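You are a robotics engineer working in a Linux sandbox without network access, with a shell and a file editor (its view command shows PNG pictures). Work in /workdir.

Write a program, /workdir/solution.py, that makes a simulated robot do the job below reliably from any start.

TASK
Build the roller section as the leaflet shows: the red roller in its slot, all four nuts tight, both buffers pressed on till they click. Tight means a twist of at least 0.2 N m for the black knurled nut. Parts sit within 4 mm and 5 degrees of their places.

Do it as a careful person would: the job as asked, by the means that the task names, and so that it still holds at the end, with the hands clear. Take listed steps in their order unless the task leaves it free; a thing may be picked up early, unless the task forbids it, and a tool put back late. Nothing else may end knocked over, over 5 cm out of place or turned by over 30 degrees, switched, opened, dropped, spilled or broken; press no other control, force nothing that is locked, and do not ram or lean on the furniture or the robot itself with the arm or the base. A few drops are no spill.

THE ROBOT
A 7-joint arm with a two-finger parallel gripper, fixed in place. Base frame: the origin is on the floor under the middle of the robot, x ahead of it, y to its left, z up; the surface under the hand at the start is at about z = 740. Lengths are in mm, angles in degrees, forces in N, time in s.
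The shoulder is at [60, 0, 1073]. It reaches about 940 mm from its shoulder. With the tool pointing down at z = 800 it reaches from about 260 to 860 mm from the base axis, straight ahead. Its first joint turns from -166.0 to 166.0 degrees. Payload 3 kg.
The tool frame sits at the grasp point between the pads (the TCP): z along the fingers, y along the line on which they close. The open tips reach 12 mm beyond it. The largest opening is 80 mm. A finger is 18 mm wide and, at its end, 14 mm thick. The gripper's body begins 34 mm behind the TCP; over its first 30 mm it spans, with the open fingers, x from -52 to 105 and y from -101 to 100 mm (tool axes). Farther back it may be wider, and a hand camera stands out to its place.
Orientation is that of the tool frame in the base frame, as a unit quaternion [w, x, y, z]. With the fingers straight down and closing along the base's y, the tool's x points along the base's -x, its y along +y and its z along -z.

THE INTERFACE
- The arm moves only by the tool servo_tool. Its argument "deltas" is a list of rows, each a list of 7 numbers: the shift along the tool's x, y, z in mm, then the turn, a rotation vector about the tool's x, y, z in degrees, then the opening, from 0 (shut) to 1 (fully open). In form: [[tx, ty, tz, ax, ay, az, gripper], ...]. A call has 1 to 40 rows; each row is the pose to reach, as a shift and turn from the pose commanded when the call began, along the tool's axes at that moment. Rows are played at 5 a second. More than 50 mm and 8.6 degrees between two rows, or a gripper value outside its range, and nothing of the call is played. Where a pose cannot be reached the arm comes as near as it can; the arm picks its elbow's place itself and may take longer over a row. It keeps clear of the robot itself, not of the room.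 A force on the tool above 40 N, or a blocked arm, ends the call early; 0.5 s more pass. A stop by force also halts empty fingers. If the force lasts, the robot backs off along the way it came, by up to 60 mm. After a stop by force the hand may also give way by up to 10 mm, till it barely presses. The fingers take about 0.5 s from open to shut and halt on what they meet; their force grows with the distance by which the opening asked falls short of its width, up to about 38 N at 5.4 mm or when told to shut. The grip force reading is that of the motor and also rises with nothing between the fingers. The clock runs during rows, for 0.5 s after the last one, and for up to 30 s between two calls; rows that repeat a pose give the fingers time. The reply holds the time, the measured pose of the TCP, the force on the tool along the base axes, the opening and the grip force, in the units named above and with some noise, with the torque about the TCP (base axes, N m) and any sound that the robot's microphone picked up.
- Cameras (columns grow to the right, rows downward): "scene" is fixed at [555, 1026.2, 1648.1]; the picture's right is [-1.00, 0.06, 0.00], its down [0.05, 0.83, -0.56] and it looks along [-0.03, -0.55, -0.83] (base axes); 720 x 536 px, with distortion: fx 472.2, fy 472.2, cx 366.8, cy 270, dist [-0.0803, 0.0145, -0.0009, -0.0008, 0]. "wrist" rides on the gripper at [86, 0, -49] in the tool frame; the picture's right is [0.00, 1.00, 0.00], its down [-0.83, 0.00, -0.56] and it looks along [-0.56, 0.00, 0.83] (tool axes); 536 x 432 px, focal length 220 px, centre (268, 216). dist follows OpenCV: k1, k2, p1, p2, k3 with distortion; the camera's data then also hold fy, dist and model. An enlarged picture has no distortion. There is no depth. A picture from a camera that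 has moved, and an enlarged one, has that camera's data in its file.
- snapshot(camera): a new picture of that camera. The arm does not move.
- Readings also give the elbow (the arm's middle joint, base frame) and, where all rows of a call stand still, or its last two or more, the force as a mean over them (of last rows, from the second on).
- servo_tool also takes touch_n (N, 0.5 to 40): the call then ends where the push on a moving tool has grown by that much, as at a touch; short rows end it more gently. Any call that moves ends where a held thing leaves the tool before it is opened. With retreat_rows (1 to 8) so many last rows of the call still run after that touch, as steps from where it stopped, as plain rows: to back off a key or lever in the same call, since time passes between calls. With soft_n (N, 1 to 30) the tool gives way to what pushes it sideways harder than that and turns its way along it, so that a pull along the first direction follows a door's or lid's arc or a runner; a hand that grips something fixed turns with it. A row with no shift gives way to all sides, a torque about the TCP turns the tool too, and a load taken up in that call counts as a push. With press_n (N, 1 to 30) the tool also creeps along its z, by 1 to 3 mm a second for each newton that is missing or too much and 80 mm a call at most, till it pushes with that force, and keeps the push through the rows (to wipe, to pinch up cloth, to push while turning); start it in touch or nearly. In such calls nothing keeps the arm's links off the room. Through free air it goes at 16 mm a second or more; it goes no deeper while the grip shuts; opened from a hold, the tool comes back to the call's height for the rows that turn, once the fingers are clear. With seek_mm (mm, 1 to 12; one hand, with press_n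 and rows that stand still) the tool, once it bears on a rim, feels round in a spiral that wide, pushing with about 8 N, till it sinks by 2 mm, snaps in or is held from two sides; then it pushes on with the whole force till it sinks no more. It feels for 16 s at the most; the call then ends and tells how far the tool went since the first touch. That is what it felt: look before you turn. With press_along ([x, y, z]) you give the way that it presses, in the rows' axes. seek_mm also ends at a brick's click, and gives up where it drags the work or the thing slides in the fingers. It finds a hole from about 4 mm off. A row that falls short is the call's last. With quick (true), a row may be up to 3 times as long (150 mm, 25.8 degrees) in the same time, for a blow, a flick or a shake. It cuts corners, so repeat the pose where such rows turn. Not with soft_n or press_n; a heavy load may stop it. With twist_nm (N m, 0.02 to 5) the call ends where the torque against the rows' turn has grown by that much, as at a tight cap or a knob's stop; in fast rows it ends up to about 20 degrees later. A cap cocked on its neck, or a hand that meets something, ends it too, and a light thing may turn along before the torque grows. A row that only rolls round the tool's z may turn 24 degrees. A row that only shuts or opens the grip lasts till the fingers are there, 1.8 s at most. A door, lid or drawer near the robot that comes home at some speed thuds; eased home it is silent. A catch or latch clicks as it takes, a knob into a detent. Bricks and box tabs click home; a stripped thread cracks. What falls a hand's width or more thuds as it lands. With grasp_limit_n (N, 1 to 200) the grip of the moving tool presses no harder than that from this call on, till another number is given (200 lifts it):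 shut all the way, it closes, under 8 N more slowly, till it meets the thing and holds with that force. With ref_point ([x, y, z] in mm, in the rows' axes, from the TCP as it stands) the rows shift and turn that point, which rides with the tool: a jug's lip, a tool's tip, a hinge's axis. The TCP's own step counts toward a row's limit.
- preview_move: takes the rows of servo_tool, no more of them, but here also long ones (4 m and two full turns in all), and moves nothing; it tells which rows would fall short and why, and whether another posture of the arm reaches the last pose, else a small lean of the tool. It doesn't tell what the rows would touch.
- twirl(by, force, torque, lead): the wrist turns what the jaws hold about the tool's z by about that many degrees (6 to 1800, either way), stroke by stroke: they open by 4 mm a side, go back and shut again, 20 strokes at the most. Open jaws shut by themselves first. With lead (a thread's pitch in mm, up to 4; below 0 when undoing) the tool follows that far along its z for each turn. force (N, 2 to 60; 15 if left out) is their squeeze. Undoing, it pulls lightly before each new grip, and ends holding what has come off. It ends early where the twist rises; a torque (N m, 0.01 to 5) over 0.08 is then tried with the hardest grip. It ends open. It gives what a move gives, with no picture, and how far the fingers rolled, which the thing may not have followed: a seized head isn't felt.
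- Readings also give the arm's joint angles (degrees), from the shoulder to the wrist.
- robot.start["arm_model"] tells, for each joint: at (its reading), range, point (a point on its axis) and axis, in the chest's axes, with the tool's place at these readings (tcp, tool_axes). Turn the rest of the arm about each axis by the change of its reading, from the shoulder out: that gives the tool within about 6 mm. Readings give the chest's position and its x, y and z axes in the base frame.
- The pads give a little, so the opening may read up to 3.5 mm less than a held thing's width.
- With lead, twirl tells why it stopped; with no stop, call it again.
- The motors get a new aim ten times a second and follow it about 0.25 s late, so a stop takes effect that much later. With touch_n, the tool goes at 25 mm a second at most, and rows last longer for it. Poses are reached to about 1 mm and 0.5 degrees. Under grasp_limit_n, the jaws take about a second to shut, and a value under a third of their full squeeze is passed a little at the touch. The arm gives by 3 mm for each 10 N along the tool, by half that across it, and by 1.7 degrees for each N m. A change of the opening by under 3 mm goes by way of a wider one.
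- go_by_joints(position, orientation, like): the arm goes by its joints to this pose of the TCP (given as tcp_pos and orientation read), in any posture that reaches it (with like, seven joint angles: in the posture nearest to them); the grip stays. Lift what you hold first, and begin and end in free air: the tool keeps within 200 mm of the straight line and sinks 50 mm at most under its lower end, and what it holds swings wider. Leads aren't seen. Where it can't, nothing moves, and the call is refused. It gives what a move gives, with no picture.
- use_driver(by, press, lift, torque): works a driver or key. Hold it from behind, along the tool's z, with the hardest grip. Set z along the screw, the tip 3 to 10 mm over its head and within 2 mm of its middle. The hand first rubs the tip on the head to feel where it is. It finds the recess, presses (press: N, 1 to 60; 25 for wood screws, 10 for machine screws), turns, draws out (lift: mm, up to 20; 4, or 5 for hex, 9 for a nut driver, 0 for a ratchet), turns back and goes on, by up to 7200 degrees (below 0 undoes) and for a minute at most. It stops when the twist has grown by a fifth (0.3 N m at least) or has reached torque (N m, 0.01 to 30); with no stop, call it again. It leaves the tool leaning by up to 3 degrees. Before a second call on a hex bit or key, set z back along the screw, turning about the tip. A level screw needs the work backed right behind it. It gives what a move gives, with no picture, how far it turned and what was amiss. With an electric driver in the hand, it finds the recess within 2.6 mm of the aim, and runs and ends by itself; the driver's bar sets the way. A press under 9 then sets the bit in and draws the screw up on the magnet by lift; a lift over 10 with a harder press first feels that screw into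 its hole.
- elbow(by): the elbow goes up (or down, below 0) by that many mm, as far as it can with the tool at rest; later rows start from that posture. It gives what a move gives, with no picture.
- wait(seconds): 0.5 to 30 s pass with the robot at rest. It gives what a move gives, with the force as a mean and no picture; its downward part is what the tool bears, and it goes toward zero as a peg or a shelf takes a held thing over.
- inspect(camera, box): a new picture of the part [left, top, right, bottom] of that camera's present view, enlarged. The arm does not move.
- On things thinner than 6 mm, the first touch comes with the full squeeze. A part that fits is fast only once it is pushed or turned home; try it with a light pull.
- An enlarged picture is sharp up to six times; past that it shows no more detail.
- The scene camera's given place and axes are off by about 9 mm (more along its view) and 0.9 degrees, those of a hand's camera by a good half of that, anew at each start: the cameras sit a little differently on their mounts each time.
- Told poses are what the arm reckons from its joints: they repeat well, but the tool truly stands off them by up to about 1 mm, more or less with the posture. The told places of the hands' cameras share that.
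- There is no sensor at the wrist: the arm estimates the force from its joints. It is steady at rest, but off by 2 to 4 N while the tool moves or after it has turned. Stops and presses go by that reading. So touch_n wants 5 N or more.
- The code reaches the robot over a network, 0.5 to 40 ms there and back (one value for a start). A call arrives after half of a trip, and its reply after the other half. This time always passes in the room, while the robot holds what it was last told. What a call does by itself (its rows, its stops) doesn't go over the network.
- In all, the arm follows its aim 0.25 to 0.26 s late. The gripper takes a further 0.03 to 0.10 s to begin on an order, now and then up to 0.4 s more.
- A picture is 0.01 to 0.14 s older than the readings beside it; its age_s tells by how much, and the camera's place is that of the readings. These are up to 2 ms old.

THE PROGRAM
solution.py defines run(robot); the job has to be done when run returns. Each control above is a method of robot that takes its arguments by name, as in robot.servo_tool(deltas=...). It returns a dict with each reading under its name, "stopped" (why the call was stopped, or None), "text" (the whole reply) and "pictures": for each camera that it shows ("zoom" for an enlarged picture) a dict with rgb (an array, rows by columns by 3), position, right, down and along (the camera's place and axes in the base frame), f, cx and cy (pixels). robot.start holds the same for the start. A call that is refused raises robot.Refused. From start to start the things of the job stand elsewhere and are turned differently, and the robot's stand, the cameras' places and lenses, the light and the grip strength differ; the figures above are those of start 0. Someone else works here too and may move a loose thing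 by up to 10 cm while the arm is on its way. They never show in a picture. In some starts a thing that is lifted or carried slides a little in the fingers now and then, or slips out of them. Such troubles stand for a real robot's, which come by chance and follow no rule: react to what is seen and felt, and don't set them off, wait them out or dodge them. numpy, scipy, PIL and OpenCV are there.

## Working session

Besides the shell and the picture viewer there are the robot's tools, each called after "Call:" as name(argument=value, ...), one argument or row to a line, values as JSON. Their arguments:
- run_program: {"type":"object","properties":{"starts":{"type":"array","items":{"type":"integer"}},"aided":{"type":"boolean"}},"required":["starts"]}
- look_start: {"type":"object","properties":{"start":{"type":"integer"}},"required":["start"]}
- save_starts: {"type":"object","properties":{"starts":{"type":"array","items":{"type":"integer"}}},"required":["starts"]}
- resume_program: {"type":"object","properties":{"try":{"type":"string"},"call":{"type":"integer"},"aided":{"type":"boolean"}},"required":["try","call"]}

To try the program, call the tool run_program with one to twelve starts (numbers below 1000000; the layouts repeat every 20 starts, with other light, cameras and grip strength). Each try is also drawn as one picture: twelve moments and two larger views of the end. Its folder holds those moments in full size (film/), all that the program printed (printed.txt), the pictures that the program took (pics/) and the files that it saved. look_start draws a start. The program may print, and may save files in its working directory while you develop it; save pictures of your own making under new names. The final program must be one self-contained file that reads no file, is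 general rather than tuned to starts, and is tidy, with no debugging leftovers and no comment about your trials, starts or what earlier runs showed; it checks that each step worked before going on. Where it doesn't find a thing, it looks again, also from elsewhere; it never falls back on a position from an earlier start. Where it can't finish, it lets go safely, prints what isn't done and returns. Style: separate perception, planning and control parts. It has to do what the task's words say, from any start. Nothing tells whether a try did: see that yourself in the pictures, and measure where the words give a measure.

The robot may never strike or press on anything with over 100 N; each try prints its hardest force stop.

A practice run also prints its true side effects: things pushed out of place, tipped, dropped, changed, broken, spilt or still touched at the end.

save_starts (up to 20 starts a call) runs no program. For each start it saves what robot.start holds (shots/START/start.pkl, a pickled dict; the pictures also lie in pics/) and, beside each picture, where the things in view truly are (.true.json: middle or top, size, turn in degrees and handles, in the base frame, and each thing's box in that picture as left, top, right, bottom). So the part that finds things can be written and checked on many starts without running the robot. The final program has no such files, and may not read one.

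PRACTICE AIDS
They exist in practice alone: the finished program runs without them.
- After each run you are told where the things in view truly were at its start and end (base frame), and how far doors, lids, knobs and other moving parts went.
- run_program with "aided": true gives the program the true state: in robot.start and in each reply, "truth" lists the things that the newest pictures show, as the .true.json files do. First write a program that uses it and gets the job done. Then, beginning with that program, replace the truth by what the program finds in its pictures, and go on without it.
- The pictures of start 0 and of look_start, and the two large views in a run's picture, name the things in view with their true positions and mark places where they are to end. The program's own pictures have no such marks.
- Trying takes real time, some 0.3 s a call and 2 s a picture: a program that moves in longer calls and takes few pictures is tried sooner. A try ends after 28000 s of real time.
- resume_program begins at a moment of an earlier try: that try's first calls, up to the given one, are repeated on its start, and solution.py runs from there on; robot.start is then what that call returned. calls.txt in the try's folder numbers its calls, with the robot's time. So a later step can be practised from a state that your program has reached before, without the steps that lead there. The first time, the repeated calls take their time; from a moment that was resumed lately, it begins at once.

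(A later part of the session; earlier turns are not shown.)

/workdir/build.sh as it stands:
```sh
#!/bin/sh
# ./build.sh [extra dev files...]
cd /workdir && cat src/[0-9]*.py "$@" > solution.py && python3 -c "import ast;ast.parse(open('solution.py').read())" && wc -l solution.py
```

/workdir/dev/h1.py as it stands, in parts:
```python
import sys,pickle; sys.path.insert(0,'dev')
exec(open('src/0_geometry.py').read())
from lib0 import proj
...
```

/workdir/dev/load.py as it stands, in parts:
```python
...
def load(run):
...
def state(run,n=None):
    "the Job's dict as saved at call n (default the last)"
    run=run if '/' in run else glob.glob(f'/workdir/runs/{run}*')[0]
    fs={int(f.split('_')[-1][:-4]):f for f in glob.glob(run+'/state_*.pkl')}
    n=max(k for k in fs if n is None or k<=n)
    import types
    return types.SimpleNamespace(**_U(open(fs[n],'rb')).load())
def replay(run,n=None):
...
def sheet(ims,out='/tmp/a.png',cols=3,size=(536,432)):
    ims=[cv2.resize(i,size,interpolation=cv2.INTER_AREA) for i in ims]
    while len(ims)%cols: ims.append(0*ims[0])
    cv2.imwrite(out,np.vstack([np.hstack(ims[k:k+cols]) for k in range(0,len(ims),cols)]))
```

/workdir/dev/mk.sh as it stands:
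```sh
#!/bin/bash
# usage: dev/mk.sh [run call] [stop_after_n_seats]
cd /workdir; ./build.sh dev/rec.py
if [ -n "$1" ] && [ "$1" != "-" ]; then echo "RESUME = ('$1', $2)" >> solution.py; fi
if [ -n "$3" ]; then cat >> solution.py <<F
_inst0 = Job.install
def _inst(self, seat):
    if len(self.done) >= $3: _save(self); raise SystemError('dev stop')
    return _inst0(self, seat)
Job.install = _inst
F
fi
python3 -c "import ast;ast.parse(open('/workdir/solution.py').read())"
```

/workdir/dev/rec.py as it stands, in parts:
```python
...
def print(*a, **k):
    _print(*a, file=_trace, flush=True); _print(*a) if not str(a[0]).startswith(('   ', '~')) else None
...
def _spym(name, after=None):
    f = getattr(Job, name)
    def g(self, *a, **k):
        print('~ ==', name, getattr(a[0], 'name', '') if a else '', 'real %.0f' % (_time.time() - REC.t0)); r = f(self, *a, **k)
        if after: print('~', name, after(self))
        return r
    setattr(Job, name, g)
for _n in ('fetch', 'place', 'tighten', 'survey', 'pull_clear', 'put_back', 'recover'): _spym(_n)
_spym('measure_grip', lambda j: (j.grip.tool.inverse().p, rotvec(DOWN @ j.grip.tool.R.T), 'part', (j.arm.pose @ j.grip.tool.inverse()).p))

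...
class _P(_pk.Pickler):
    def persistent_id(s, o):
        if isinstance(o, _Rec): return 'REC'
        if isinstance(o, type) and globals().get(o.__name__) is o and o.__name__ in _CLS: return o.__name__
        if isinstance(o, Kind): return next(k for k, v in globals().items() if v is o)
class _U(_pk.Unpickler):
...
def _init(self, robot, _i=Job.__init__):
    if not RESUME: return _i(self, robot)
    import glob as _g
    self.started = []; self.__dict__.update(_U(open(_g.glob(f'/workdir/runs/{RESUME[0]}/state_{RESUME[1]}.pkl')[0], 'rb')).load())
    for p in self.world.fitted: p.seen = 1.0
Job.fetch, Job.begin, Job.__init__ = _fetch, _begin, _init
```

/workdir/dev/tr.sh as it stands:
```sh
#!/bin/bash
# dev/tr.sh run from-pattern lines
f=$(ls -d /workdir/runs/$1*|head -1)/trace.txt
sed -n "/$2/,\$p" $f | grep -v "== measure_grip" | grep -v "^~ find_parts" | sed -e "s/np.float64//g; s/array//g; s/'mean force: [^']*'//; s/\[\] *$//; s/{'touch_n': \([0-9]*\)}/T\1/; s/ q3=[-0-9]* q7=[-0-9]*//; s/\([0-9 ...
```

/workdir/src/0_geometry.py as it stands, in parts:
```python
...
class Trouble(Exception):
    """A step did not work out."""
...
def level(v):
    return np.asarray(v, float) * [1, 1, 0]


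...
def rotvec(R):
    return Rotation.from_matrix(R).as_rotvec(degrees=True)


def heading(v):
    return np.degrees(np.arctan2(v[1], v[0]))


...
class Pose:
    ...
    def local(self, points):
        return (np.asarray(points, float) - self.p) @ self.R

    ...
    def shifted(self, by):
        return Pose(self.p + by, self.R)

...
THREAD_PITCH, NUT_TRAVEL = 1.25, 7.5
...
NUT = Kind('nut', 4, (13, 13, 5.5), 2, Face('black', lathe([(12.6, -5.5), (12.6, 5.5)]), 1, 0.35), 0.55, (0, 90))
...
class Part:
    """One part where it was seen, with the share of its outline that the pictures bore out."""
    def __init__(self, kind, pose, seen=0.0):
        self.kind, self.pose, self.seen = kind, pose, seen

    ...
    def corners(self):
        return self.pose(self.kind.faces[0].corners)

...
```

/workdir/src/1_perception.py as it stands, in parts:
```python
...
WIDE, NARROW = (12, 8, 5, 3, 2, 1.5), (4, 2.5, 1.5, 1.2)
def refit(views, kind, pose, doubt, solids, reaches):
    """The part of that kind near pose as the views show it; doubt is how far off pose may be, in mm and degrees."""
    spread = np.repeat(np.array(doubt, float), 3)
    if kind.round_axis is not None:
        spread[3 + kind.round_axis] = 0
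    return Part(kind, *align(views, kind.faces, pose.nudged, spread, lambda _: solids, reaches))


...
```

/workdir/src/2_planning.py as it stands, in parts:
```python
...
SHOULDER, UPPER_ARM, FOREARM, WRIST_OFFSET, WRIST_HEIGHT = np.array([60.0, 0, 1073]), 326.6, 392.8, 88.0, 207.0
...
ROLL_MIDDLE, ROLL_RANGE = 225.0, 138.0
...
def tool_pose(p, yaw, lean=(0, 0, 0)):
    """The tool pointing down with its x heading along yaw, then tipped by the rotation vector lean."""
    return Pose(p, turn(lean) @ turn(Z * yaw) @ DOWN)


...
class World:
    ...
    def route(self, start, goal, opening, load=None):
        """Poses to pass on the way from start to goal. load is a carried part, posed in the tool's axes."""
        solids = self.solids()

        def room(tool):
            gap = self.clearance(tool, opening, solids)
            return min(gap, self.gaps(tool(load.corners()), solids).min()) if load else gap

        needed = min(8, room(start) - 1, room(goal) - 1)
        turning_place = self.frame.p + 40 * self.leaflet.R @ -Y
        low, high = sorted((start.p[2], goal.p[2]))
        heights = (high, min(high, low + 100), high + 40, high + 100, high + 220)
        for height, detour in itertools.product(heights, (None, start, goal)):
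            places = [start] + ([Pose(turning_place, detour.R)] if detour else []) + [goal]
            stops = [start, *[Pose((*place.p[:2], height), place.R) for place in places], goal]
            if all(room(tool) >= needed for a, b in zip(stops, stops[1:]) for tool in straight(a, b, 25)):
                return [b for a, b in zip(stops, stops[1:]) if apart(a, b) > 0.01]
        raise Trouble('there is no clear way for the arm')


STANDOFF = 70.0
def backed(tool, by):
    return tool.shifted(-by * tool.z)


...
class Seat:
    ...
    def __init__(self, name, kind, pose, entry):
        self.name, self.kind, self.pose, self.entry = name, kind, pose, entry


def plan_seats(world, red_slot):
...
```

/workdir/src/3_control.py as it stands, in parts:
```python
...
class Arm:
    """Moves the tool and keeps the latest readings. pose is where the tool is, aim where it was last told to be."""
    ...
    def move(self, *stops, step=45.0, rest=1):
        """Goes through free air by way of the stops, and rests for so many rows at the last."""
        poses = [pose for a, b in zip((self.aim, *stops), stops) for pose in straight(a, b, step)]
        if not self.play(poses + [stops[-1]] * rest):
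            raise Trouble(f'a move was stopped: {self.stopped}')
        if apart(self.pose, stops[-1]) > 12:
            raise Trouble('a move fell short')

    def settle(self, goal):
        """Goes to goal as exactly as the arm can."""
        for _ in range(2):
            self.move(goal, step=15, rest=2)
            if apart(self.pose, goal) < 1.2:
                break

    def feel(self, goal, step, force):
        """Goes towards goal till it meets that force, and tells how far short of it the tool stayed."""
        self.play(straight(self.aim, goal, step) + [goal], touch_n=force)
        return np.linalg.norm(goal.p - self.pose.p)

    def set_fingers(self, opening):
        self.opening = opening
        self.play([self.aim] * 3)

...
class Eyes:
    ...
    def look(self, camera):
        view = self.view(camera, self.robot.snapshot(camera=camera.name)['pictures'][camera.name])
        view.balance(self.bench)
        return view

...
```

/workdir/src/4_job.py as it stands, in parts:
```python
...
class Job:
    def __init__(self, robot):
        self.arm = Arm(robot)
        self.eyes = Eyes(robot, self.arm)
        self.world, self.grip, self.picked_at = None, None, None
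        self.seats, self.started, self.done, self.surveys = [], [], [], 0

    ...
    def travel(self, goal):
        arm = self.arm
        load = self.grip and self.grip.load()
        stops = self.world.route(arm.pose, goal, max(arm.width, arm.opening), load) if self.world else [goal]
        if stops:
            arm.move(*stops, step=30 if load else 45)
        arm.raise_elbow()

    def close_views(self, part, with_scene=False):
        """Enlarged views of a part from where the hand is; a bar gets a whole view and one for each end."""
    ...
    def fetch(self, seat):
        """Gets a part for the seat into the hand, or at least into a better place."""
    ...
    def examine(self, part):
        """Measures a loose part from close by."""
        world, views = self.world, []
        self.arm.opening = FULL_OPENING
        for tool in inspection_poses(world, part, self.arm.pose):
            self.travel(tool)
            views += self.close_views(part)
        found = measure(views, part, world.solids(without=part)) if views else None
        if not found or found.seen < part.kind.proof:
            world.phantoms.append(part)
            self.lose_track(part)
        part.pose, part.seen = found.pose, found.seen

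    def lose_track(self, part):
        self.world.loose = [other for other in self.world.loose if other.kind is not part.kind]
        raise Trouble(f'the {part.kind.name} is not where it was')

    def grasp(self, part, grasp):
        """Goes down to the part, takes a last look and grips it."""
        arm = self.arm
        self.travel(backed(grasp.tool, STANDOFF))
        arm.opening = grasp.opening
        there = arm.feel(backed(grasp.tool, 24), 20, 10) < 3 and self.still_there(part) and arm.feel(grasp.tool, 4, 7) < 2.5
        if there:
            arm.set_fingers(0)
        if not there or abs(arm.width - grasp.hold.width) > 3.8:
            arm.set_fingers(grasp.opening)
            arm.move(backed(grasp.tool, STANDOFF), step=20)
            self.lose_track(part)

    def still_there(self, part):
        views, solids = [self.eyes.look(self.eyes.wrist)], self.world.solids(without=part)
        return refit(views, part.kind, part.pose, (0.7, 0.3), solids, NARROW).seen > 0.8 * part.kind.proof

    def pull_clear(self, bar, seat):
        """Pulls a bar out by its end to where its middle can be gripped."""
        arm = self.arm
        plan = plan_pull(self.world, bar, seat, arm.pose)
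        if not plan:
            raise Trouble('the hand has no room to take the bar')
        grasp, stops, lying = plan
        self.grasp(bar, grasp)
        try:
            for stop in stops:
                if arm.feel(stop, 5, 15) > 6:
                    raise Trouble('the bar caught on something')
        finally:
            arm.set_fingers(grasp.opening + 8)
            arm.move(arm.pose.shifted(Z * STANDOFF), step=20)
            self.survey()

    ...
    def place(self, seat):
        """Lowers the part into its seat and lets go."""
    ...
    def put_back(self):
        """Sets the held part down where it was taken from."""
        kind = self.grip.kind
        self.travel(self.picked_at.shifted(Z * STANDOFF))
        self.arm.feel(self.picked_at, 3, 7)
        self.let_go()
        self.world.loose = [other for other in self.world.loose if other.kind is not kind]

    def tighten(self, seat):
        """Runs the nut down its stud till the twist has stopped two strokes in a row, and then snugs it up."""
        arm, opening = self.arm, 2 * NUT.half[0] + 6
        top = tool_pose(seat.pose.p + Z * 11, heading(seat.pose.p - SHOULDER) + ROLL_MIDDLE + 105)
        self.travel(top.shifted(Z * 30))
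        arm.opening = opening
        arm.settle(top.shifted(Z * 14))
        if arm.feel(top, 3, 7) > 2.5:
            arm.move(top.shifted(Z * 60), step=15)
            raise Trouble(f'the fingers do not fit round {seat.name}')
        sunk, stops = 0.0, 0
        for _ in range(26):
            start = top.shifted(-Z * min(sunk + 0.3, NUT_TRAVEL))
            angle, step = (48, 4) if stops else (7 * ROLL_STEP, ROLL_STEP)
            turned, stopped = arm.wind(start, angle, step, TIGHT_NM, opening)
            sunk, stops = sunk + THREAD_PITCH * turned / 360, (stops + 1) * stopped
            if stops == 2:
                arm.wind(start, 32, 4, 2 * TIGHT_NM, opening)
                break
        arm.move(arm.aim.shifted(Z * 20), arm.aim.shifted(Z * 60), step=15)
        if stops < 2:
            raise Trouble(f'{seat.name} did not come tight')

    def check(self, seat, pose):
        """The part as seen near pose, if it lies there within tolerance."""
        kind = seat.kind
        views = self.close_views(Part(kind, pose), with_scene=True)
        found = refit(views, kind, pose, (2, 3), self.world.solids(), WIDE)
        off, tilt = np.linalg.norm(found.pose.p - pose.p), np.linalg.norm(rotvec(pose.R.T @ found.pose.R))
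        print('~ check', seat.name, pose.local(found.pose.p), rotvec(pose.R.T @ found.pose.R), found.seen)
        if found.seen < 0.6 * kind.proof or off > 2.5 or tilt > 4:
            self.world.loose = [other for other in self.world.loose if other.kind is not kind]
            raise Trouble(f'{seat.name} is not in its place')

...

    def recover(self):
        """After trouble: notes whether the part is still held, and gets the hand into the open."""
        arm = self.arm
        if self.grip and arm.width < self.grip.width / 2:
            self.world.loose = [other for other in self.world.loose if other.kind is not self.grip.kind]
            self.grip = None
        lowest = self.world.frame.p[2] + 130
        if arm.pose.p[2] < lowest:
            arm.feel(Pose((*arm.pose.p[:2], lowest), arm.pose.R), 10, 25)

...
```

```bash
cd /workdir; dev/tr.sh 015 "place nut 1" 250 220| grep -v "^~ \(keeper\|buffer\)" | grep -v "servo n=\(3\|10\) p" | sed 's/stopped in row/STOP/; s/the commanded pose.*//' | head -105
```

```text
~ == place nut 1 real 8
 #12 servo n=21 p=[751.3, -270.5, 866.7] F=[-0.6, 0.3, -0.7] M=0.01 w=25.2 t=379.7 
 #13 servo n=7 p=[749.8, -270.8, 831.3] F=[-0.9, -0.8, -0.6] M=-0.12 w=25.2 t=381.7 
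~ measure_grip (([-0.15, 0.31, 12.99]), ([-0.13, -0.68, 0. ]), 'part', ([ 749.48, -270.81, 818.6 ]))
 #17 servo n=11 T6 p=[749.9, -271.3, 821.3] F=[-0.2, 0.3, 3.0] M=0.11 w=25.2 t=385.7 
~ check nut 1 [-0.28 -0.59 1.47] [ 2.76 -0.22 0. ] 0.94
~ == tighten nut 1 real 19
 #22 servo n=9 p=[749.7, -270.3, 847.8] F=[0.0, 1.6, -0.2] M=0.05 w=35.0 t=392.1 
 #23 servo n=6 p=[749.8, -270.3, 832.0] F=[-0.4, 1.9, 1.5] M=0.12 w=32.0 t=393.8 
 #24 servo n=8 T7 p=[749.8, -270.4, 817.8] F=[0.7, 0.4, -0.2] M=0.01 w=32.0 t=395.9 
 #26 servo n=7 {'twist_nm': 0.28} p=[749.8, -270.9, 817.3] F=[2.1, -9.4, -2.6] M=-0.5 w=25.2 t=399.2 
 #29 servo n=7 {'twist_nm': 0.28} p=[750.3, -271.0, 817.1] F=[3.0, -10.7, -1.7] M=-0.57 w=25.5 t=405.0 
 #32 servo n=7 {'twist_nm': 0.28} p=[749.6, -270.8, 816.1] F=[2.6, -8.4, -1.3] M=-0.6 w=25.2 t=411.2 
 #35 servo n=7 {'twist_nm': 0.28} p=[749.6, -270.9, 815.4] F=[2.3, -9.3, -1.1] M=-0.52 w=25.5 t=417.2 
 #38 servo n=7 {'twist_nm': 0.28} p=[749.7, -270.7, 815.8] F=[2.5, -9.4, 1.7] M=-0.39 w=25.2 t=422.8 
 #41 servo n=7 {'twist_nm': 0.28} p=[749.9, -270.9, 814.9] F=[6.2, -10.5, -2.2] M=-0.31 w=25.2 t=428.6 
 #44 servo n=7 {'twist_nm': 0.28} p=[750.2, -270.9, 813.9] F=[7.4, -11.2, -1.4] M=-0.55 w=25.5 t=434.9 
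 #47 servo n=7 {'twist_nm': 0.28} p=[750.0, -270.8, 813.3] F=[4.9, -9.9, -3.3] M=-0.33 w=25.2 t=441.2 
 #50 servo n=7 {'twist_nm': 0.28} p=[750.3, -270.9, 812.4] F=[6.7, -11.4, -2.2] M=-0.49 w=25.5 t=447.0 
 #53 servo n=7 {'twist_nm': 0.28} p=[749.9, -270.8, 812.5] F=[5.3, -11.2, -2.0] M=-0.59 w=25.2 t=453.2 
 #56 servo n=7 {'twist_nm': 0.28} p=[749.8, -270.9, 811.9] F=[2.1, -7.9, -0.1] M=-0.45 w=25.2 t=459.0 
 #57 servo n=9 p=[749.6, -270.2, 811.8] F=[-0.5, 0.3, 0.1] M=-0.14 w=32.3 t=461.5 
 #59 servo n=7 {'twist_nm': 0.28} p=[749.9, -270.6, 811.3] F=[3.0, -9.0, -0.9] M=-0.35 w=25.5 t=464.6 
 #60 servo n=9 p=[749.3, -271.2, 810.5] F=[1.1, 0.3, 0.6] M=-0.02 w=32.6 t=467.1 
 #62 servo n=7 {'twist_nm': 0.28} p=[749.4, -270.7, 810.1] F=[1.5, -8.0, -2.7] M=-0.05 w=25.2 t=470.2 
 #63 servo n=9 p=[749.7, -271.2, 810.1] F=[-0.1, 0.7, -0.4] M=0.06 w=32.0 t=472.8 
 #65 servo n=7 {'twist_nm': 0.28} p=[749.6, -270.6, 810.8] F=[2.0, -8.6, -2.3] M=-0.54 w=25.2 t=475.9 
 #68 servo n=7 {'twist_nm': 0.28} p=[749.8, -271.0, 810.9] F=[-0.3, -0.7, -1.0] M=-0.2 w=25.5 t=480.6 ['STOP 2: the torque grew by the amount asked; 
 #71 servo n=12 {'twist_nm': 0.28} p=[749.9, -271.0, 810.7] F=[-1.1, -0.5, 0.5] M=-0.23 w=25.5 t=484.0 ['STOP 2: the torque grew by the amount asked; 
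 #74 servo n=8 {'twist_nm': 0.56} p=[749.8, -270.2, 810.6] F=[1.1, -0.2, 0.3] M=0.06 w=25.5 t=489.8 
 #75 servo n=4 p=[749.7, -270.5, 810.2] F=[0.7, 0.2, 0.0] M=-0.02 w=31.6 t=491.3 
~ check nut 1 [-0.12 0.17 0.8 ] [-4.03 -0.03 -0. ] 0.94
nut 1: nut 1 is not in its place
~ == recover real 84
~ == tighten nut 1 real 84
 #80 servo n=6 p=[750.2, -270.6, 832.3] F=[1.3, 0.2, 0.9] M=-0.06 w=31.6 t=496.9 
 #81 servo n=8 T7 p=[750.4, -270.4, 818.4] F=[-0.8, 0.0, 0.1] M=0.07 w=31.6 t=499.0 
 #83 servo n=7 {'twist_nm': 0.28} p=[749.3, -270.5, 818.1] F=[0.9, -8.7, -0.8] M=-0.45 w=0.0 t=502.3 
 #86 servo n=7 {'twist_nm': 0.28} p=[749.7, -270.2, 818.1] F=[0.8, -6.9, 5.3] M=-0.53 w=0.0 t=508.1 
 #89 servo n=7 {'twist_nm': 0.28} p=[749.8, -270.8, 816.7] F=[3.3, -9.8, -0.7] M=-0.49 w=24.8 t=514.4 
 #92 servo n=7 {'twist_nm': 0.28} p=[749.5, -270.5, 816.3] F=[3.0, -8.7, 0.0] M=-0.52 w=24.8 t=520.3 
 #95 servo n=7 {'twist_nm': 0.28} p=[749.9, -270.1, 814.8] F=[-0.7, -2.9, 1.0] M=0.14 w=24.8 t=525.2 ['STOP 3: the torque grew by the amount asked; 
 #98 servo n=12 {'twist_nm': 0.28} p=[749.7, -270.8, 815.9] F=[3.8, -0.7, -0.2] M=0.05 w=24.8 t=531.0 
 #99 servo n=5 p=[749.2, -270.5, 815.1] F=[-0.7, -0.4, -1.0] M=0.06 w=31.6 t=532.7 
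 #101 servo n=7 {'twist_nm': 0.28} p=[749.6, -270.5, 815.4] F=[2.7, -9.5, -2.0] M=-0.43 w=24.8 t=535.9 
 #102 servo n=9 p=[749.7, -270.1, 814.8] F=[0.0, 0.9, -0.1] M=-0.19 w=31.6 t=538.4 
 #104 servo n=7 {'twist_nm': 0.28} p=[749.7, -270.2, 814.7] F=[1.7, -0.6, 0.3] M=0.13 w=24.8 t=540.5 ['STOP 2: the torque grew by the amount asked; 
 #107 servo n=12 {'twist_nm': 0.28} p=[749.9, -270.4, 814.6] F=[1.7, 0.2, -1.0] M=-0.12 w=25.2 t=543.8 ['STOP 2: the torque grew by the amount asked; 
 #110 servo n=8 {'twist_nm': 0.56} p=[749.9, -270.6, 814.8] F=[-0.9, -0.7, 1.5] M=0.18 w=25.2 t=549.8 
 #111 servo n=4 p=[749.6, -270.3, 814.6] F=[0.0, -1.3, 0.8] M=0.14 w=32.3 t=551.4 
~ check nut 1 [-0.36 0.32 0.66] [-3.6 0.88 -0. ] 0.96
~ state 374
~ == fetch nut 2 real 116
~ == survey real 116
 #115 servo n=15 p=[715.3, -85.6, 1080.4] F=[-2.2, -2.8, 0.2] M=0.07 w=32.3 t=557.6 
 #119 servo n=17 p=[655.4, 212.0, 1080.0] F=[-1.0, -1.3, 1.9] M=0.13 w=32.3 t=564.2 
~ find_leaflet (([486.41, -71.69, 741.59]), (88.92)) (1.5s)
~ nut [684.8 261.01 754.9 ] x[ 0. 0.99 -0.12] z[-0.03 0.12 0.99] seen 1.00
~ nut [728.82 275.29 755.04] x[-0. 0.99 -0.12] z[0.01 0.12 0.99] seen 0.99
~ nut [701.89 206.63 754.61] x[ 0. 1. -0.09] z[-0.04 0.09 1. ] seen 0.87 (1.4s)
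~ plan_pick tool [728.82 275.29 767.54] yaw/lean ((345.03), ([-0., 0., 0.])) open 33 w 26 (0.1s)
 #122 servo n=22 p=[762.5, 256.3, 869.7] F=[-1.0, -3.0, 2.4] M=-0.05 w=79.9 t=574.1 
 #124 servo n=6 p=[719.2, 275.7, 869.8] F=[0.3, -3.7, 0.2] M=0.02 w=79.9 t=575.9 
~ measure nut [728.71 274.05 755.33] x[-0. 1. -0.] z[-0. 0. 1.] seen 1.00 (0.0s)
~ plan_pick tool [728.71 274.05 767.83] yaw/lean ((270.03), ([-0., -0., 0.])) open 33 w 26 (0.1s)
 #127 servo n=6 T10 p=[729.1, 273.3, 791.4] F=[-1.4, -1.0, 2.0] M=-0.11 w=32.6 t=579.9 
 #129 servo n=9 T7 p=[729.3, 273.7, 768.1] F=[0.6, -0.9, 0.7] M=0.06 w=32.6 t=582.3 
 #131 servo n=6 p=[728.9, 274.0, 793.0] F=[1.6, 0.5, -3.6] M=-0.03 w=25.2 t=585.3 
 #132 servo n=7 p=[729.3, 274.4, 853.0] F=[1.6, 1.6, -2.9] M=0.11 w=25.2 t=587.3 
~ == place nut 2 real 138
 #134 servo n=7 p=[750.0, 101.5, 831.5] F=[0.5, 0.4, 0.6] M=0.0 w=25.2 t=591.8 
~ measure_grip (([-0.59, -0.09, 13.61]), ([ 0.09, -0.99, -0. ]), 'part', ([749.85, 102.19, 818.18]))
 #138 servo n=11 T6 p=[749.7, 100.4, 821.8] F=[-0.5, -0.5, 2.5] M=0.08 w=25.2 t=595.8 
~ check nut 2 [-0.18 -0.49 1.17] [ 1.01 -0.85 -0. ] 0.98
~ == tighten nut 2 real 147
 #143 servo n=13 p=[749.7, 101.4, 848.1] F=[0.5, 1.4, -0.3] M=-0.05 w=35.0 t=603.0 
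 #144 servo n=6 p=[749.6, 101.4, 831.7] F=[0.1, 1.1, 1.0] M=0.17 w=32.0 t=604.7 
 #145 servo n=8 T7 p=[749.8, 101.6, 817.9] F=[0.2, -0.1, -1.1] M=-0.02 w=32.0 t=606.9 
 #147 servo n=7 {'twist_nm': 0.28} p=[749.6, 101.3, 817.4] F=[1.1, -7.6, -2.0] M=-0.38 w=25.5 t=610.1 
 #150 servo n=7 {'twist_nm': 0.28} p=[749.9, 101.3, 816.8] F=[1.4, -8.6, -1.8] M=-0.32 w=25.2 t=615.9 
 #153 servo n=7 {'twist_nm': 0.28} p=[749.7, 101.2, 816.1] F=[2.2, -6.7, -1.0] M=-0.29 w=25.5 t=621.7 
 #156 servo n=7 {'twist_nm': 0.28} p=[749.9, 101.1, 816.3] F=[2.3, -7.4, 0.4] M=-0.24 w=25.5 t=627.5 
 #159 servo n=7 {'twist_nm': 0.28} p=[750.0, 101.1, 815.3] F=[6.1, -7.3, -1.4] M=-0.52 w=25.2 t=633.5 
 #162 servo n=7 {'twist_nm': 0.28} p=[749.5, 101.2, 814.4] F=[2.9, -9.1, -1.2] M=-0.26 w=25.5 t=639.8 
 #165 servo n=7 {'twist_nm': 0.28} p=[749.7, 101.3, 813.9] F=[2.5, -7.3, -1.5] M=-0.31 w=25.2 t=645.6 
 #168 servo n=7 {'twist_nm': 0.28} p=[749.9, 101.2, 813.1] F=[4.3, -10.1, -2.8] M=-0.09 w=25.5 t=651.8 
 #171 servo n=7 {'twist_nm': 0.28} p=[749.7, 101.1, 813.2] F=[4.9, -8.4, -1.1] M=-0.53 w=25.2 t=657.5 
 #174 servo n=7 {'twist_nm': 0.28} p=[750.5, 101.0, 812.1] F=[0.8, -8.5, -1.5] M=-0.34 w=25.2 t=663.7 
 #177 servo n=7 {'twist_nm': 0.28} p=[749.6, 101.3, 812.3] F=[3.1, -8.0, 0.9] M=-0.44 w=25.5 t=669.5 
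 #180 servo n=7 {'twist_nm': 0.28} p=[749.5, 101.3, 811.0] F=[3.6, -5.9, -2.0] M=-0.61 w=25.2 t=675.3 
 #183 servo n=7 {'twist_nm': 0.28} p=[749.0, 101.3, 809.8] F=[-1.0, -6.0, -2.1] M=-0.32 w=25.5 t=681.2 
 #186 servo n=7 {'twist_nm': 0.28} p=[749.9, 101.2, 810.8] F=[2.1, -7.0, -2.2] M=-0.03 w=25.5 t=687.0 
 #187 servo n=9 p=[749.4, 100.9, 810.6] F=[-0.1, 0.8, 0.0] M=-0.11 w=32.3 t=689.5 
 #189 servo n=7 {'twist_nm': 0.28} p=[749.2, 101.8, 810.7] F=[-4.2, 0.6, 1.7] M=-0.07 w=25.8 t=691.6 ['STOP 3: the torque grew by the amount asked; 
 #192 servo n=12 {'twist_nm': 0.28} p=[749.8, 101.3, 810.5] F=[2.3, 1.4, -0.4] M=-0.12 w=25.2 t=695.7 ['STOP 3: the torque grew by the amount asked; 
 #195 servo n=8 {'twist_nm': 0.56} p=[749.3, 101.8, 810.7] F=[0.5, 0.8, 0.1] M=-0.04 w=25.5 t=700.3 
 #196 servo n=4 p=[749.0, 101.7, 810.8] F=[1.0, 0.6, -0.9] M=0.06 w=32.3 t=701.8 
~ check nut 2 [-0.14 -0.87 2.01] [0.49 0.59 0. ] 0.99
~ state 459
~ == fetch nut 3 real 210
~ plan_pick tool [701.89 206.63 767.11] yaw/lean ((315.03), ([-0., -0., 0.])) open 33 w 26 (0.1s)
 #200 servo n=13 p=[782.3, 205.0, 870.6] F=[0.9, -2.1, -1.9] M=-0.17 w=79.9 t=707.8 
 #202 servo n=7 p=[692.0, 206.6, 870.0] F=[2.6, -0.1, -1.9] M=0.0 w=79.9 t=709.8 
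~ measure nut [702.39 205.27 755.24] x[-0. 1. -0.] z[-0. 0. 1.] seen 1.00 (0.0s)
~ plan_pick tool [702.39 205.27 767.74] yaw/lean ((315.03), ([-0., -0., 0.])) open 33 w 26 (0.1s)
```

```bash
cd /workdir; python3 - <<'E'
p='src/4_job.py'; s=open(p).read()
old=s[s.index("    def check(self"):s.index("    def recover")]
new='''    def locate(self, kind, pose, doubt):
        """A part of that kind as it is seen near pose from where the hand is, or None."""
        views = self.close_views(Part(kind, pose), with_scene=True)
        found = refit(views, kind, pose, doubt, self.world.solids(), WIDE)
        return found if found.seen > 0.8 * kind.proof else None

    def check(self, seat):
        found, expected = self.locate(seat.kind, seat.final, (2, 3)), Part(seat.kind, seat.final, 1.0)
        if not found or np.linalg.norm(found.corners() - expected.corners(), axis=1).max() > 3.5:
            self.forget(seat.kind)
            raise Trouble(f'{seat.name} is not in its place')
        self.world.fitted.append(expected)

    def install(self, seat):
        """Fetches a part and puts it in; a nut that is already on its stud is only tightened."""
        if seat is not self.started:
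            for _ in range(3):
                if not self.grip:
                    self.fetch(seat)
            if not self.grip:
                raise Trouble(f'the {seat.kind.name} could not be taken up')
            self.place(seat)
        if seat.kind is NUT:
            self.tighten(seat)
        self.check(seat)

'''
s=s.replace(old,new)
old=s[s.index("        arm, opening = self.arm, 2 * NUT.half[0] + 6"):s.index("        for _ in range(26)")]
new='''        arm, opening = self.arm, 2 * NUT.half[0] + 6
        top = tool_pose(seat.pose.p + Z * 11, heading(seat.pose.p - SHOULDER) + ROLL_MIDDLE + 105)
        self.travel(top.shifted(Z * 45))
        nut = self.locate(NUT, seat.pose.shifted(-Z * NUT_TRAVEL / 2), (4, 3))
        self.started = seat if nut and np.linalg.norm(level(nut.pose.p - seat.pose.p)) < 3 else None
        if not self.started:
            self.forget(NUT)
            raise Trouble(f'{seat.name} is not on its stud')
        sunk, stops = np.clip(seat.pose.p[2] - nut.pose.p[2], 0, NUT_TRAVEL), 0
        arm.opening = opening
        arm.settle(top.shifted(Z * 14))
        if arm.feel(top.shifted(-Z * sunk), 3, 7) > 2.5:
            arm.move(top.shifted(Z * 60), step=15)
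            raise Trouble(f'the fingers do not fit round {seat.name}')
'''
s=s.replace(old,new)
s=s.replace("self.seats, self.started, self.done, self.surveys = [], [], [], 0","self.seats, self.done, self.started, self.surveys = [], [], None, 0")
s=s.replace('''    def lose_track(self, part):
        self.world.loose = [other for other in self.world.loose if other.kind is not part.kind]
''','''    def forget(self, kind):
        """Drops what is known of the loose parts of a kind, so that they will be looked for again."""
        self.world.loose = [part for part in self.world.loose if part.kind is not kind]

    def lose_track(self, part):
        self.forget(part.kind)
''')
s=s.replace("        self.world.loose = [other for other in self.world.loose if other.kind is not kind]\n","        self.forget(kind)\n")
s=s.replace("            self.world.loose = [other for other in self.world.loose if other.kind is not self.grip.kind]\n","            self.forget(self.grip.kind)\n")
old=s[s.index("    def grasp(self"):s.index("    def pull_clear")]
new='''    def grasp(self, part, grasp):
        """Goes down to the part, takes a last look and grips it."""
        arm = self.arm
        self.travel(backed(grasp.tool, STANDOFF))
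        arm.opening = grasp.opening
        tool = arm.feel(backed(grasp.tool, 24), 20, 10) < 3 and self.last_look(part, grasp.tool)
        there = tool and arm.feel(tool, 4, 7) < 2.5
        if there:
            arm.set_fingers(0)
        if not there or abs(arm.width - grasp.hold.width) > 3.8:
            arm.set_fingers(grasp.opening)
            arm.move(backed(grasp.tool, STANDOFF), step=20)
            self.lose_track(part)

    def last_look(self, part, tool):
        """The grasp corrected by one more picture, or None if the part has gone."""
        view, solids = self.eyes.look(self.eyes.wrist), self.world.solids(without=part)
        if refit([view], part.kind, part.pose, (1.5, 0.3), solids, NARROW).seen < 0.8 * part.kind.proof:
            return None
        return tool.shifted(refit(part.views + [view], part.kind, part.pose, (3, 0.3), solids, NARROW).pose.p - part.pose.p)

'''
s=s.replace(old,new)
s=s.replace("part.pose, part.seen = found.pose, found.seen","part.pose, part.seen, part.views = found.pose, found.seen, views")
open(p,'w').write(s)
p='src/0_geometry.py'; s=open(p).read()
s=s.replace("self.kind, self.pose, self.seen = kind, pose, seen","self.kind, self.pose, self.seen, self.views = kind, pose, seen, []")
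open(p,'w').write(s)
p='src/2_planning.py'; s=open(p).read()
s=s.replace("heights = (high, min(high, low + 100), high + 40, high + 100, high + 220)","heights = sorted({high, min(high, low + 100), low + 30}, reverse=True) + [high + 100, high + 220]")
s=s.replace("heights = sorted({high, min(high, low + 100), low + 30}, reverse=True) + [high + 100, high + 220]","heights = (high, high + 40, low + 100, low, high + 100, high + 220)")
s=s.replace('''        self.name, self.kind, self.pose, self.entry = name, kind, pose, entry
''','''        self.name, self.kind, self.pose, self.entry = name, kind, pose, entry
        self.final = pose.shifted(-Z * NUT_TRAVEL) if kind is NUT else pose
''')
open(p,'w').write(s)
p='dev/rec.py'; s=open(p).read()
s=s.replace("    for p in self.world.fitted: p.seen = 1.0\n","    for q in self.seats: q.final = q.pose.shifted(-Z * NUT_TRAVEL) if q.kind is NUT else q.pose\n")
s=s.replace("self.started = []; ","")
s=s.replace("_spym('measure_grip'","""_loc = Job.locate
def _locate(self, kind, pose, doubt):
    f = _loc(self, kind, pose, doubt); print('~ locate', kind.name, f and (pose.local(f.pose.p), rotvec(pose.R.T @ f.pose.R), round(f.seen, 2))); return f
Job.locate = _locate
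_ll = Job.last_look
def _last(self, part, tool):
    t = _ll(self, part, tool); print('~ last look', t and t.p - tool.p); return t
Job.last_look = _last
_spym('measure_grip'""")
s=s.replace("        if isinstance(o, Kind)","        if isinstance(o, View): return 'Z'\n        if isinstance(o, Kind)")
open(p,'w').write(s)
E
dev/mk.sh 015_start1 459
```

```text
1554 solution.py
```

Call:
resume_program(
  try="015_start1",
  call=459,
)

```text
start 1: the program ran to its end; ended at 1078 s after 213 calls; force stops 0; side effects: none; picture: runs/016_start1/film.png
truly, at the start (base frame, mm): grey drum roller middle [555.0, -428.0, 770.0], turned 90.0 degrees; grey drum roller middle [555.0, -292.0, 770.0], turned 90.0 degrees; grey drum roller middle [705.0, -464.0, 770.0], turned 90.0 degrees; red brake roller middle [555.0, -360.0, 770.0], turned 90.0 degrees; grey drum roller middle [705.0, -396.0, 770.0], turned 90.0 degrees; blue keeper bar middle [591.0, 23.0, 758.0], turned 87.0 degrees; blue keeper bar middle [535.0, 29.0, 758.0], turned 88.0 degrees; black knurled nut middle [754.0, 217.0, 753.0], turned 85.0 degrees; black knurled nut middle [729.0, 274.0, 753.0], turned 95.0 degrees; yellow end buffer middle [758.0, 325.0, 768.0], turned 81.0 degrees; black knurled nut middle [702.0, 206.0, 753.0], turned 91.0 degrees; black knurled nut middle [685.0, 260.0, 753.0], turned 90.0 degrees; yellow end buffer middle [692.0, 330.0, 768.0], turned 83.0 degrees; leaflet middle [392.0, -70.0, 873.0], turned 89.0 degrees
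truly, at the end (base frame, mm): grey drum roller middle [705.0, 43.0, 782.0], turned 90.0 degrees; grey drum roller middle [705.0, -85.0, 782.0], turned 90.0 degrees; grey drum roller middle [705.0, -213.0, 782.0], turned 90.0 degrees; red brake roller middle [705.0, -21.0, 782.0], turned 90.0 degrees; grey drum roller middle [705.0, -149.0, 782.0], turned 90.0 degrees; blue keeper bar middle [750.0, -85.0, 790.0], turned 90.0 degrees; blue keeper bar middle [659.0, -85.0, 790.0], turned 90.0 degrees; black knurled nut middle [750.0, -271.0, 800.0], turned 67.0 degrees; black knurled nut middle [750.0, 101.0, 800.0], turned 74.0 degrees; yellow end buffer middle [724.0, 128.0, 810.0], turned 82.0 degrees; black knurled nut middle [660.0, -271.0, 800.0], turned 69.0 degrees; black knurled nut middle [660.0, 101.0, 800.0], turned 72.0 degrees; yellow end buffer middle [686.0, 128.0, 810.0], turned 38.0 degrees; leaflet middle [392.0, -70.0, 873.0], turned 89.0 degrees
nut 3: the nut is not where it was
real time 254.72101283073425
```

```bash
cd /workdir; dev/tr.sh 016 "fetch nut 3" 450 220| grep -v "^~ \(keeper\|nut\|state\|plan_pick None\)" | grep -v "servo n=\(3\|10\|9\) p" | sed 's/stopped in row/STOP/; s/the commanded pose.*//' | awk '!/twist_nm/ || /STOP/' | head -120
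```

```text
~ == fetch nut 3 real 0
~ plan_pick tool [701.89 206.63 767.11] yaw/lean ((315.03), ([-0., -0., 0.])) open 33 w 26 (0.1s)
 #1 servo n=13 p=[781.8, 205.0, 870.0] F=[1.0, -1.7, -1.8] M=-0.19 w=79.9 t=707.8 
 #3 servo n=6 p=[691.8, 207.0, 869.5] F=[2.5, -0.5, -2.0] M=-0.01 w=79.9 t=709.7 
~ measure nut [702.1 205.28 754.9 ] x[-0. 1. -0.] z[-0. 0. 1.] seen 1.00 (0.1s)
~ plan_pick tool [702.1 205.28 767.4 ] yaw/lean ((315.03), ([-0., -0., 0.])) open 33 w 26 (0.1s)
 #6 servo n=6 T10 p=[701.7, 205.4, 791.5] F=[0.1, -0.7, 1.1] M=-0.16 w=32.6 t=715.2 
~ last look None
 #9 servo n=6 p=[702.3, 205.1, 837.1] F=[0.3, -1.2, -1.8] M=-0.1 w=32.6 t=718.1 
nut 3: the nut is not where it was
~ == recover real 6
 #10 servo n=7 T25 p=[702.1, 205.4, 870.2] F=[-0.3, 0.9, 0.2] M=0.03 w=32.6 t=720.4 
~ == fetch nut 3 real 7
~ == survey real 7
 #11 servo n=31 p=[615.1, -273.9, 1078.6] F=[2.0, -6.9, -0.5] M=-0.22 w=32.6 t=727.2 
 #13 servo n=15 p=[575.3, 212.6, 1080.1] F=[1.6, -4.9, -0.6] M=-0.15 w=32.6 t=730.8 
~ find_leaflet (([489.44, -71.36, 741.1 ]), (88.93)) (1.6s)
~ buffer [758.22 326.51 767.92] x[-0. 1. 0.01] z[-0.02 -0.01 1. ] seen 0.96
~ buffer [692.37 330.87 768.53] x[-0. 1. 0.01] z[-0.02 -0.01 1. ] seen 0.93 (1.4s)
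~ plan_pick tool [737.23 234.38 766.92] yaw/lean ((195.03), ([-0., 0., 0.])) open 33 w 26 (0.1s)
 #18 servo n=22 p=[817.2, 233.1, 869.3] F=[-1.0, -1.5, 1.2] M=-0.01 w=79.9 t=744.3 
 #20 servo n=6 p=[727.1, 234.4, 869.1] F=[1.7, -1.4, 0.7] M=0.16 w=79.9 t=746.1 
~ measure nut [736.78 233.81 754.15] x[-0. 1. -0.] z[-0. 0. 1.] seen 1.00 (0.0s)
~ plan_pick tool [736.78 233.81 766.65] yaw/lean ((285.03), ([-0., -0., 0.])) open 33 w 26 (0.1s)
 #22 servo n=6 p=[736.4, 233.1, 835.6] F=[-0.1, -0.4, 0.6] M=-0.01 w=79.9 t=748.0 
 #23 servo n=6 T10 p=[736.8, 233.9, 790.3] F=[-0.5, 0.0, 1.3] M=0.09 w=32.6 t=750.7 
~ last look [ 0.29 -0.27 0.45]
 #25 servo n=9 T7 p=[737.3, 233.5, 767.2] F=[0.8, 0.3, 0.4] M=-0.07 w=32.6 t=753.1 
 #27 servo n=6 p=[737.3, 233.9, 792.5] F=[0.2, -0.9, -1.3] M=-0.32 w=24.8 t=756.2 
 #28 servo n=7 p=[736.7, 233.9, 852.2] F=[1.3, -0.1, -1.9] M=-0.1 w=24.8 t=758.1 
~ == place nut 3 real 31
 #29 servo n=22 p=[660.5, -271.1, 866.2] F=[1.3, 0.9, -1.5] M=-0.24 w=24.8 t=763.3 
 #30 servo n=7 p=[659.8, -270.8, 831.1] F=[1.3, -0.1, 0.3] M=0.04 w=24.8 t=765.3 
~ measure_grip (([-1.18, 0.56, 12.77]), ([ 0.36, -0.95, -0. ]), 'part', ([ 658.71, -269.71, 818.51]))
 #34 servo n=11 T6 p=[661.1, -271.6, 823.2] F=[0.1, 0.0, 1.5] M=0.04 w=24.8 t=769.1 ["STOP 10: the force on the tool changed by as much as was asked; 
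 #35 servo n=8 {'press_n': 8, 'press_along': [0.01, -0.00, 0.99], 'seek_mm': 4} p=[660.3, -271.7, 820.5] F=[-0.8, -0.3, 1.0] M=0.04 w=24.8 t=774.0 [, 'the tool went since the first touch: [-0.9, 0.1, -2.5]', 'stopped in 
~ == tighten nut 3 real 48
 #38 servo n=7 p=[660.0, -270.3, 862.8] F=[-0.4, 0.8, 0.1] M=-0.02 w=34.7 t=779.9 
~ locate nut (([0.08, 0.45, 4.81]), ([-2.24, 2.05, 0. ]), (0.97))
 #41 servo n=7 p=[659.4, -271.1, 832.2] F=[0.6, 0.2, 1.1] M=0.21 w=32.0 t=781.9 
 #42 servo n=8 T7 p=[660.0, -271.3, 817.8] F=[0.2, 0.3, 0.2] M=-0.09 w=32.0 t=784.1 
 #83 servo n=7 {'twist_nm': 0.28} p=[659.9, -271.0, 810.4] F=[0.8, -2.3, -0.8] M=0.01 w=25.2 t=862.6 ['STOP 2: the torque grew by the amount asked; 
 #86 servo n=12 {'twist_nm': 0.28} p=[659.5, -269.6, 810.8] F=[1.1, -0.7, -0.4] M=-0.04 w=25.2 t=866.9 ['STOP 5: the torque grew by the amount asked; 
 #90 servo n=4 p=[659.8, -271.3, 809.9] F=[1.3, 0.4, 0.2] M=0.0 w=32.6 t=873.8 
~ locate nut (([-0.04, 0.43, 0.71]), ([-2.42, -1.83, 0. ]), (0.97))
~ == fetch nut 4 real 105
~ plan_pick tool [685.06 260.92 766.53] yaw/lean ((300.03), ([-0., 0., 0.])) open 33 w 26 (0.1s)
 #94 servo n=17 p=[765.4, 259.6, 869.4] F=[0.5, -1.2, 0.0] M=-0.18 w=79.9 t=880.7 
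 #96 servo n=7 p=[675.7, 261.3, 869.2] F=[1.1, -0.4, 0.0] M=-0.13 w=79.9 t=882.8 
~ measure nut [684.61 259.58 754.97] x[-0. 1. -0.] z[-0. 0. 1.] seen 0.99 (0.0s)
~ plan_pick tool [684.61 259.58 767.47] yaw/lean ((270.03), ([-0., -0., 0.])) open 33 w 26 (0.1s)
 #99 servo n=6 T10 p=[685.1, 259.6, 791.7] F=[0.4, -0.3, 1.0] M=-0.15 w=32.6 t=886.8 
~ last look [ 0.05 -0.06 -0.09]
 #101 servo n=10 T7 p=[684.4, 259.4, 767.4] F=[0.2, 0.2, 1.0] M=0.17 w=32.6 t=889.4 
 #103 servo n=6 p=[684.6, 259.3, 793.4] F=[-0.2, -0.7, -1.4] M=0.08 w=25.2 t=892.9 
 #104 servo n=7 p=[684.7, 259.2, 853.1] F=[2.3, -0.3, -2.5] M=-0.04 w=25.2 t=894.8 
~ == place nut 4 real 114
 #106 servo n=7 p=[659.7, 101.6, 831.3] F=[-0.3, -1.1, -0.3] M=-0.02 w=25.2 t=899.5 
~ measure_grip (([-1.02, 0.08, 13.64]), ([-0.47, -0.89, 0. ]), 'part', ([659.35, 102.46, 817.68]))
 #110 servo n=11 T6 p=[659.5, 100.5, 821.9] F=[0.3, 0.4, 1.3] M=0.12 w=25.2 t=903.2 ["STOP 9: the force on the tool changed by as much as was asked; 
~ == tighten nut 4 real 122
 #113 servo n=13 p=[659.3, 101.0, 863.2] F=[1.0, 2.2, 0.8] M=0.02 w=35.4 t=910.3 
~ locate nut (([-0.51, 0.61, 3.87]), ([ 1.48, 0.09, -0. ]), (0.96))
 #116 servo n=7 p=[659.8, 101.2, 832.1] F=[-0.2, 1.4, 1.7] M=0.07 w=32.3 t=912.4 
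 #117 servo n=8 T7 p=[659.6, 101.4, 818.0] F=[-0.2, 0.4, 0.3] M=0.06 w=32.3 t=914.5 
 #158 servo n=7 {'twist_nm': 0.28} p=[659.9, 101.2, 810.2] F=[1.1, 1.5, -0.8] M=0.16 w=25.5 t=995.5 ['STOP 3: the torque grew by the amount asked; 
 #161 servo n=12 {'twist_nm': 0.28} p=[659.5, 101.5, 810.2] F=[-0.7, 1.8, 0.3] M=-0.19 w=25.2 t=999.2 ['STOP 3: the torque grew by the amount asked; 
 #165 servo n=4 p=[659.3, 101.5, 810.8] F=[1.9, -0.6, 0.2] M=0.09 w=32.6 t=1005.8 
~ locate nut (([ 0.08, -0.32, 1.26]), ([-1.17, 1.87, 0. ]), (0.97))
~ == fetch buffer 1 real 195
~ plan_pick tool [758.22 326.51 783.92] yaw/lean ((345.03), ([ 0., -0., 0.])) open 40 w 24 (0.0s)
 #169 servo n=13 p=[791.3, 305.5, 884.1] F=[1.1, -3.0, 1.8] M=-0.09 w=79.6 t=1011.6 
 #171 servo n=6 p=[748.7, 326.9, 883.5] F=[1.6, -3.5, 0.8] M=-0.07 w=79.6 t=1013.4 
~ measure buffer [757.38 324.7 769.03] x[-0. 1. 0.] z[ 0. -0. 1.] seen 0.98 (0.1s)
~ plan_pick tool [757.38 324.7 785.03] yaw/lean ((270.03), ([ 0., 0., -0.])) open 40 w 24 (0.1s)
 #174 servo n=6 T10 p=[757.6, 324.7, 809.0] F=[-0.8, -0.6, 1.5] M=0.0 w=39.4 t=1017.6 
~ last look [ 0.01 -0.06 0.23]
 #176 servo n=9 T7 p=[757.7, 324.4, 786.0] F=[-0.2, 0.6, -0.2] M=0.12 w=39.4 t=1020.0 
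 #178 servo n=6 p=[757.8, 324.7, 810.7] F=[-0.1, 0.5, -2.4] M=-0.15 w=23.1 t=1023.1 
 #179 servo n=6 p=[757.3, 324.7, 871.0] F=[0.0, 0.3, -3.6] M=-0.09 w=23.1 t=1024.8 
~ == place buffer 1 real 208
 #180 servo n=11 p=[724.1, 128.4, 886.2] F=[1.2, 0.8, -1.3] M=0.03 w=23.1 t=1027.6 
 #181 servo n=7 p=[723.9, 128.7, 850.9] F=[0.3, 0.3, -1.1] M=-0.06 w=23.1 t=1029.5 
~ measure_grip (([-0.87, 0.23, 17. ]), ([0. , 0.93, 0. ]), 'part', ([723.49, 129.57, 834.12]))
 #185 servo n=23 T9 p=[723.7, 127.7, 828.2] F=[0.2, 0.3, 1.5] M=0.15 w=23.1 t=1035.9 ['heard: snap', "STOP 23: the force on the tool changed by as much as was asked; 
~ locate buffer (([ 0.32, -0.12, 0.35]), ([-0.04, -0.58, 0. ]), (1.0))
~ == fetch buffer 2 real 222
~ plan_pick tool [692.37 330.87 784.53] yaw/lean ((270.03), ([ 0., -0., 0.])) open 40 w 24 (0.1s)
 #192 servo n=6 p=[682.5, 330.9, 883.1] F=[0.6, -0.3, 1.0] M=0.13 w=79.9 t=1043.9 
~ measure buffer [691.89 330.48 768.18] x[-0. 1. 0.] z[ 0. -0. 1.] seen 0.98 (0.1s)
~ plan_pick tool [691.89 330.48 784.18] yaw/lean ((270.03), ([ 0., 0., -0.])) open 40 w 24 (0.1s)
 #195 servo n=6 T10 p=[692.3, 330.4, 808.0] F=[0.2, 0.0, 1.0] M=-0.12 w=40.1 t=1047.9 
~ last look [-0.04 0.03 0.02]
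 #197 servo n=9 T7 p=[691.9, 330.6, 783.8] F=[0.2, -0.6, 0.7] M=0.18 w=40.1 t=1050.3 
 #199 servo n=6 p=[692.2, 330.9, 808.9] F=[1.4, -0.7, -1.2] M=0.06 w=23.1 t=1053.4 
 #200 servo n=7 p=[691.7, 331.1, 869.3] F=[0.5, 0.5, -1.3] M=-0.01 w=23.1 t=1055.3 
~ == place buffer 2 real 233
 #201 servo n=11 p=[685.8, 128.2, 886.1] F=[-1.1, -2.9, -2.1] M=-0.05 w=23.1 t=1058.3 
 #202 servo n=7 p=[686.4, 128.3, 851.9] F=[-0.4, -2.9, -0.6] M=0.16 w=23.1 t=1060.2 
~ measure_grip (([-1.08, 0.1 , 15.78]), ([-0.3, 0.3, -0. ]), 'part', ([687.05, 129.31, 836.37]))
 #208 servo n=23 T9 p=[685.8, 128.3, 825.9] F=[3.0, 1.5, 0.3] M=-0.13 w=23.1 t=1068.6 ['heard: snap', "STOP 22: the force on the tool changed by as much as was asked; 
~ locate buffer (([-0.14, 0.11, 0.93]), ([-1.02, -0.96, -0. ]), (1.0))
 #213 servo n=24 p=[715.1, -85.3, 1081.3] F=[-0.4, 4.6, 0.4] M=0.04 w=33.0 t=1078.0 
real time 254.72
```

```bash
cd /workdir
mkdir -p backup; cp -r src backup/src_016; dev/mk.sh
```

```text
1554 solution.py
```

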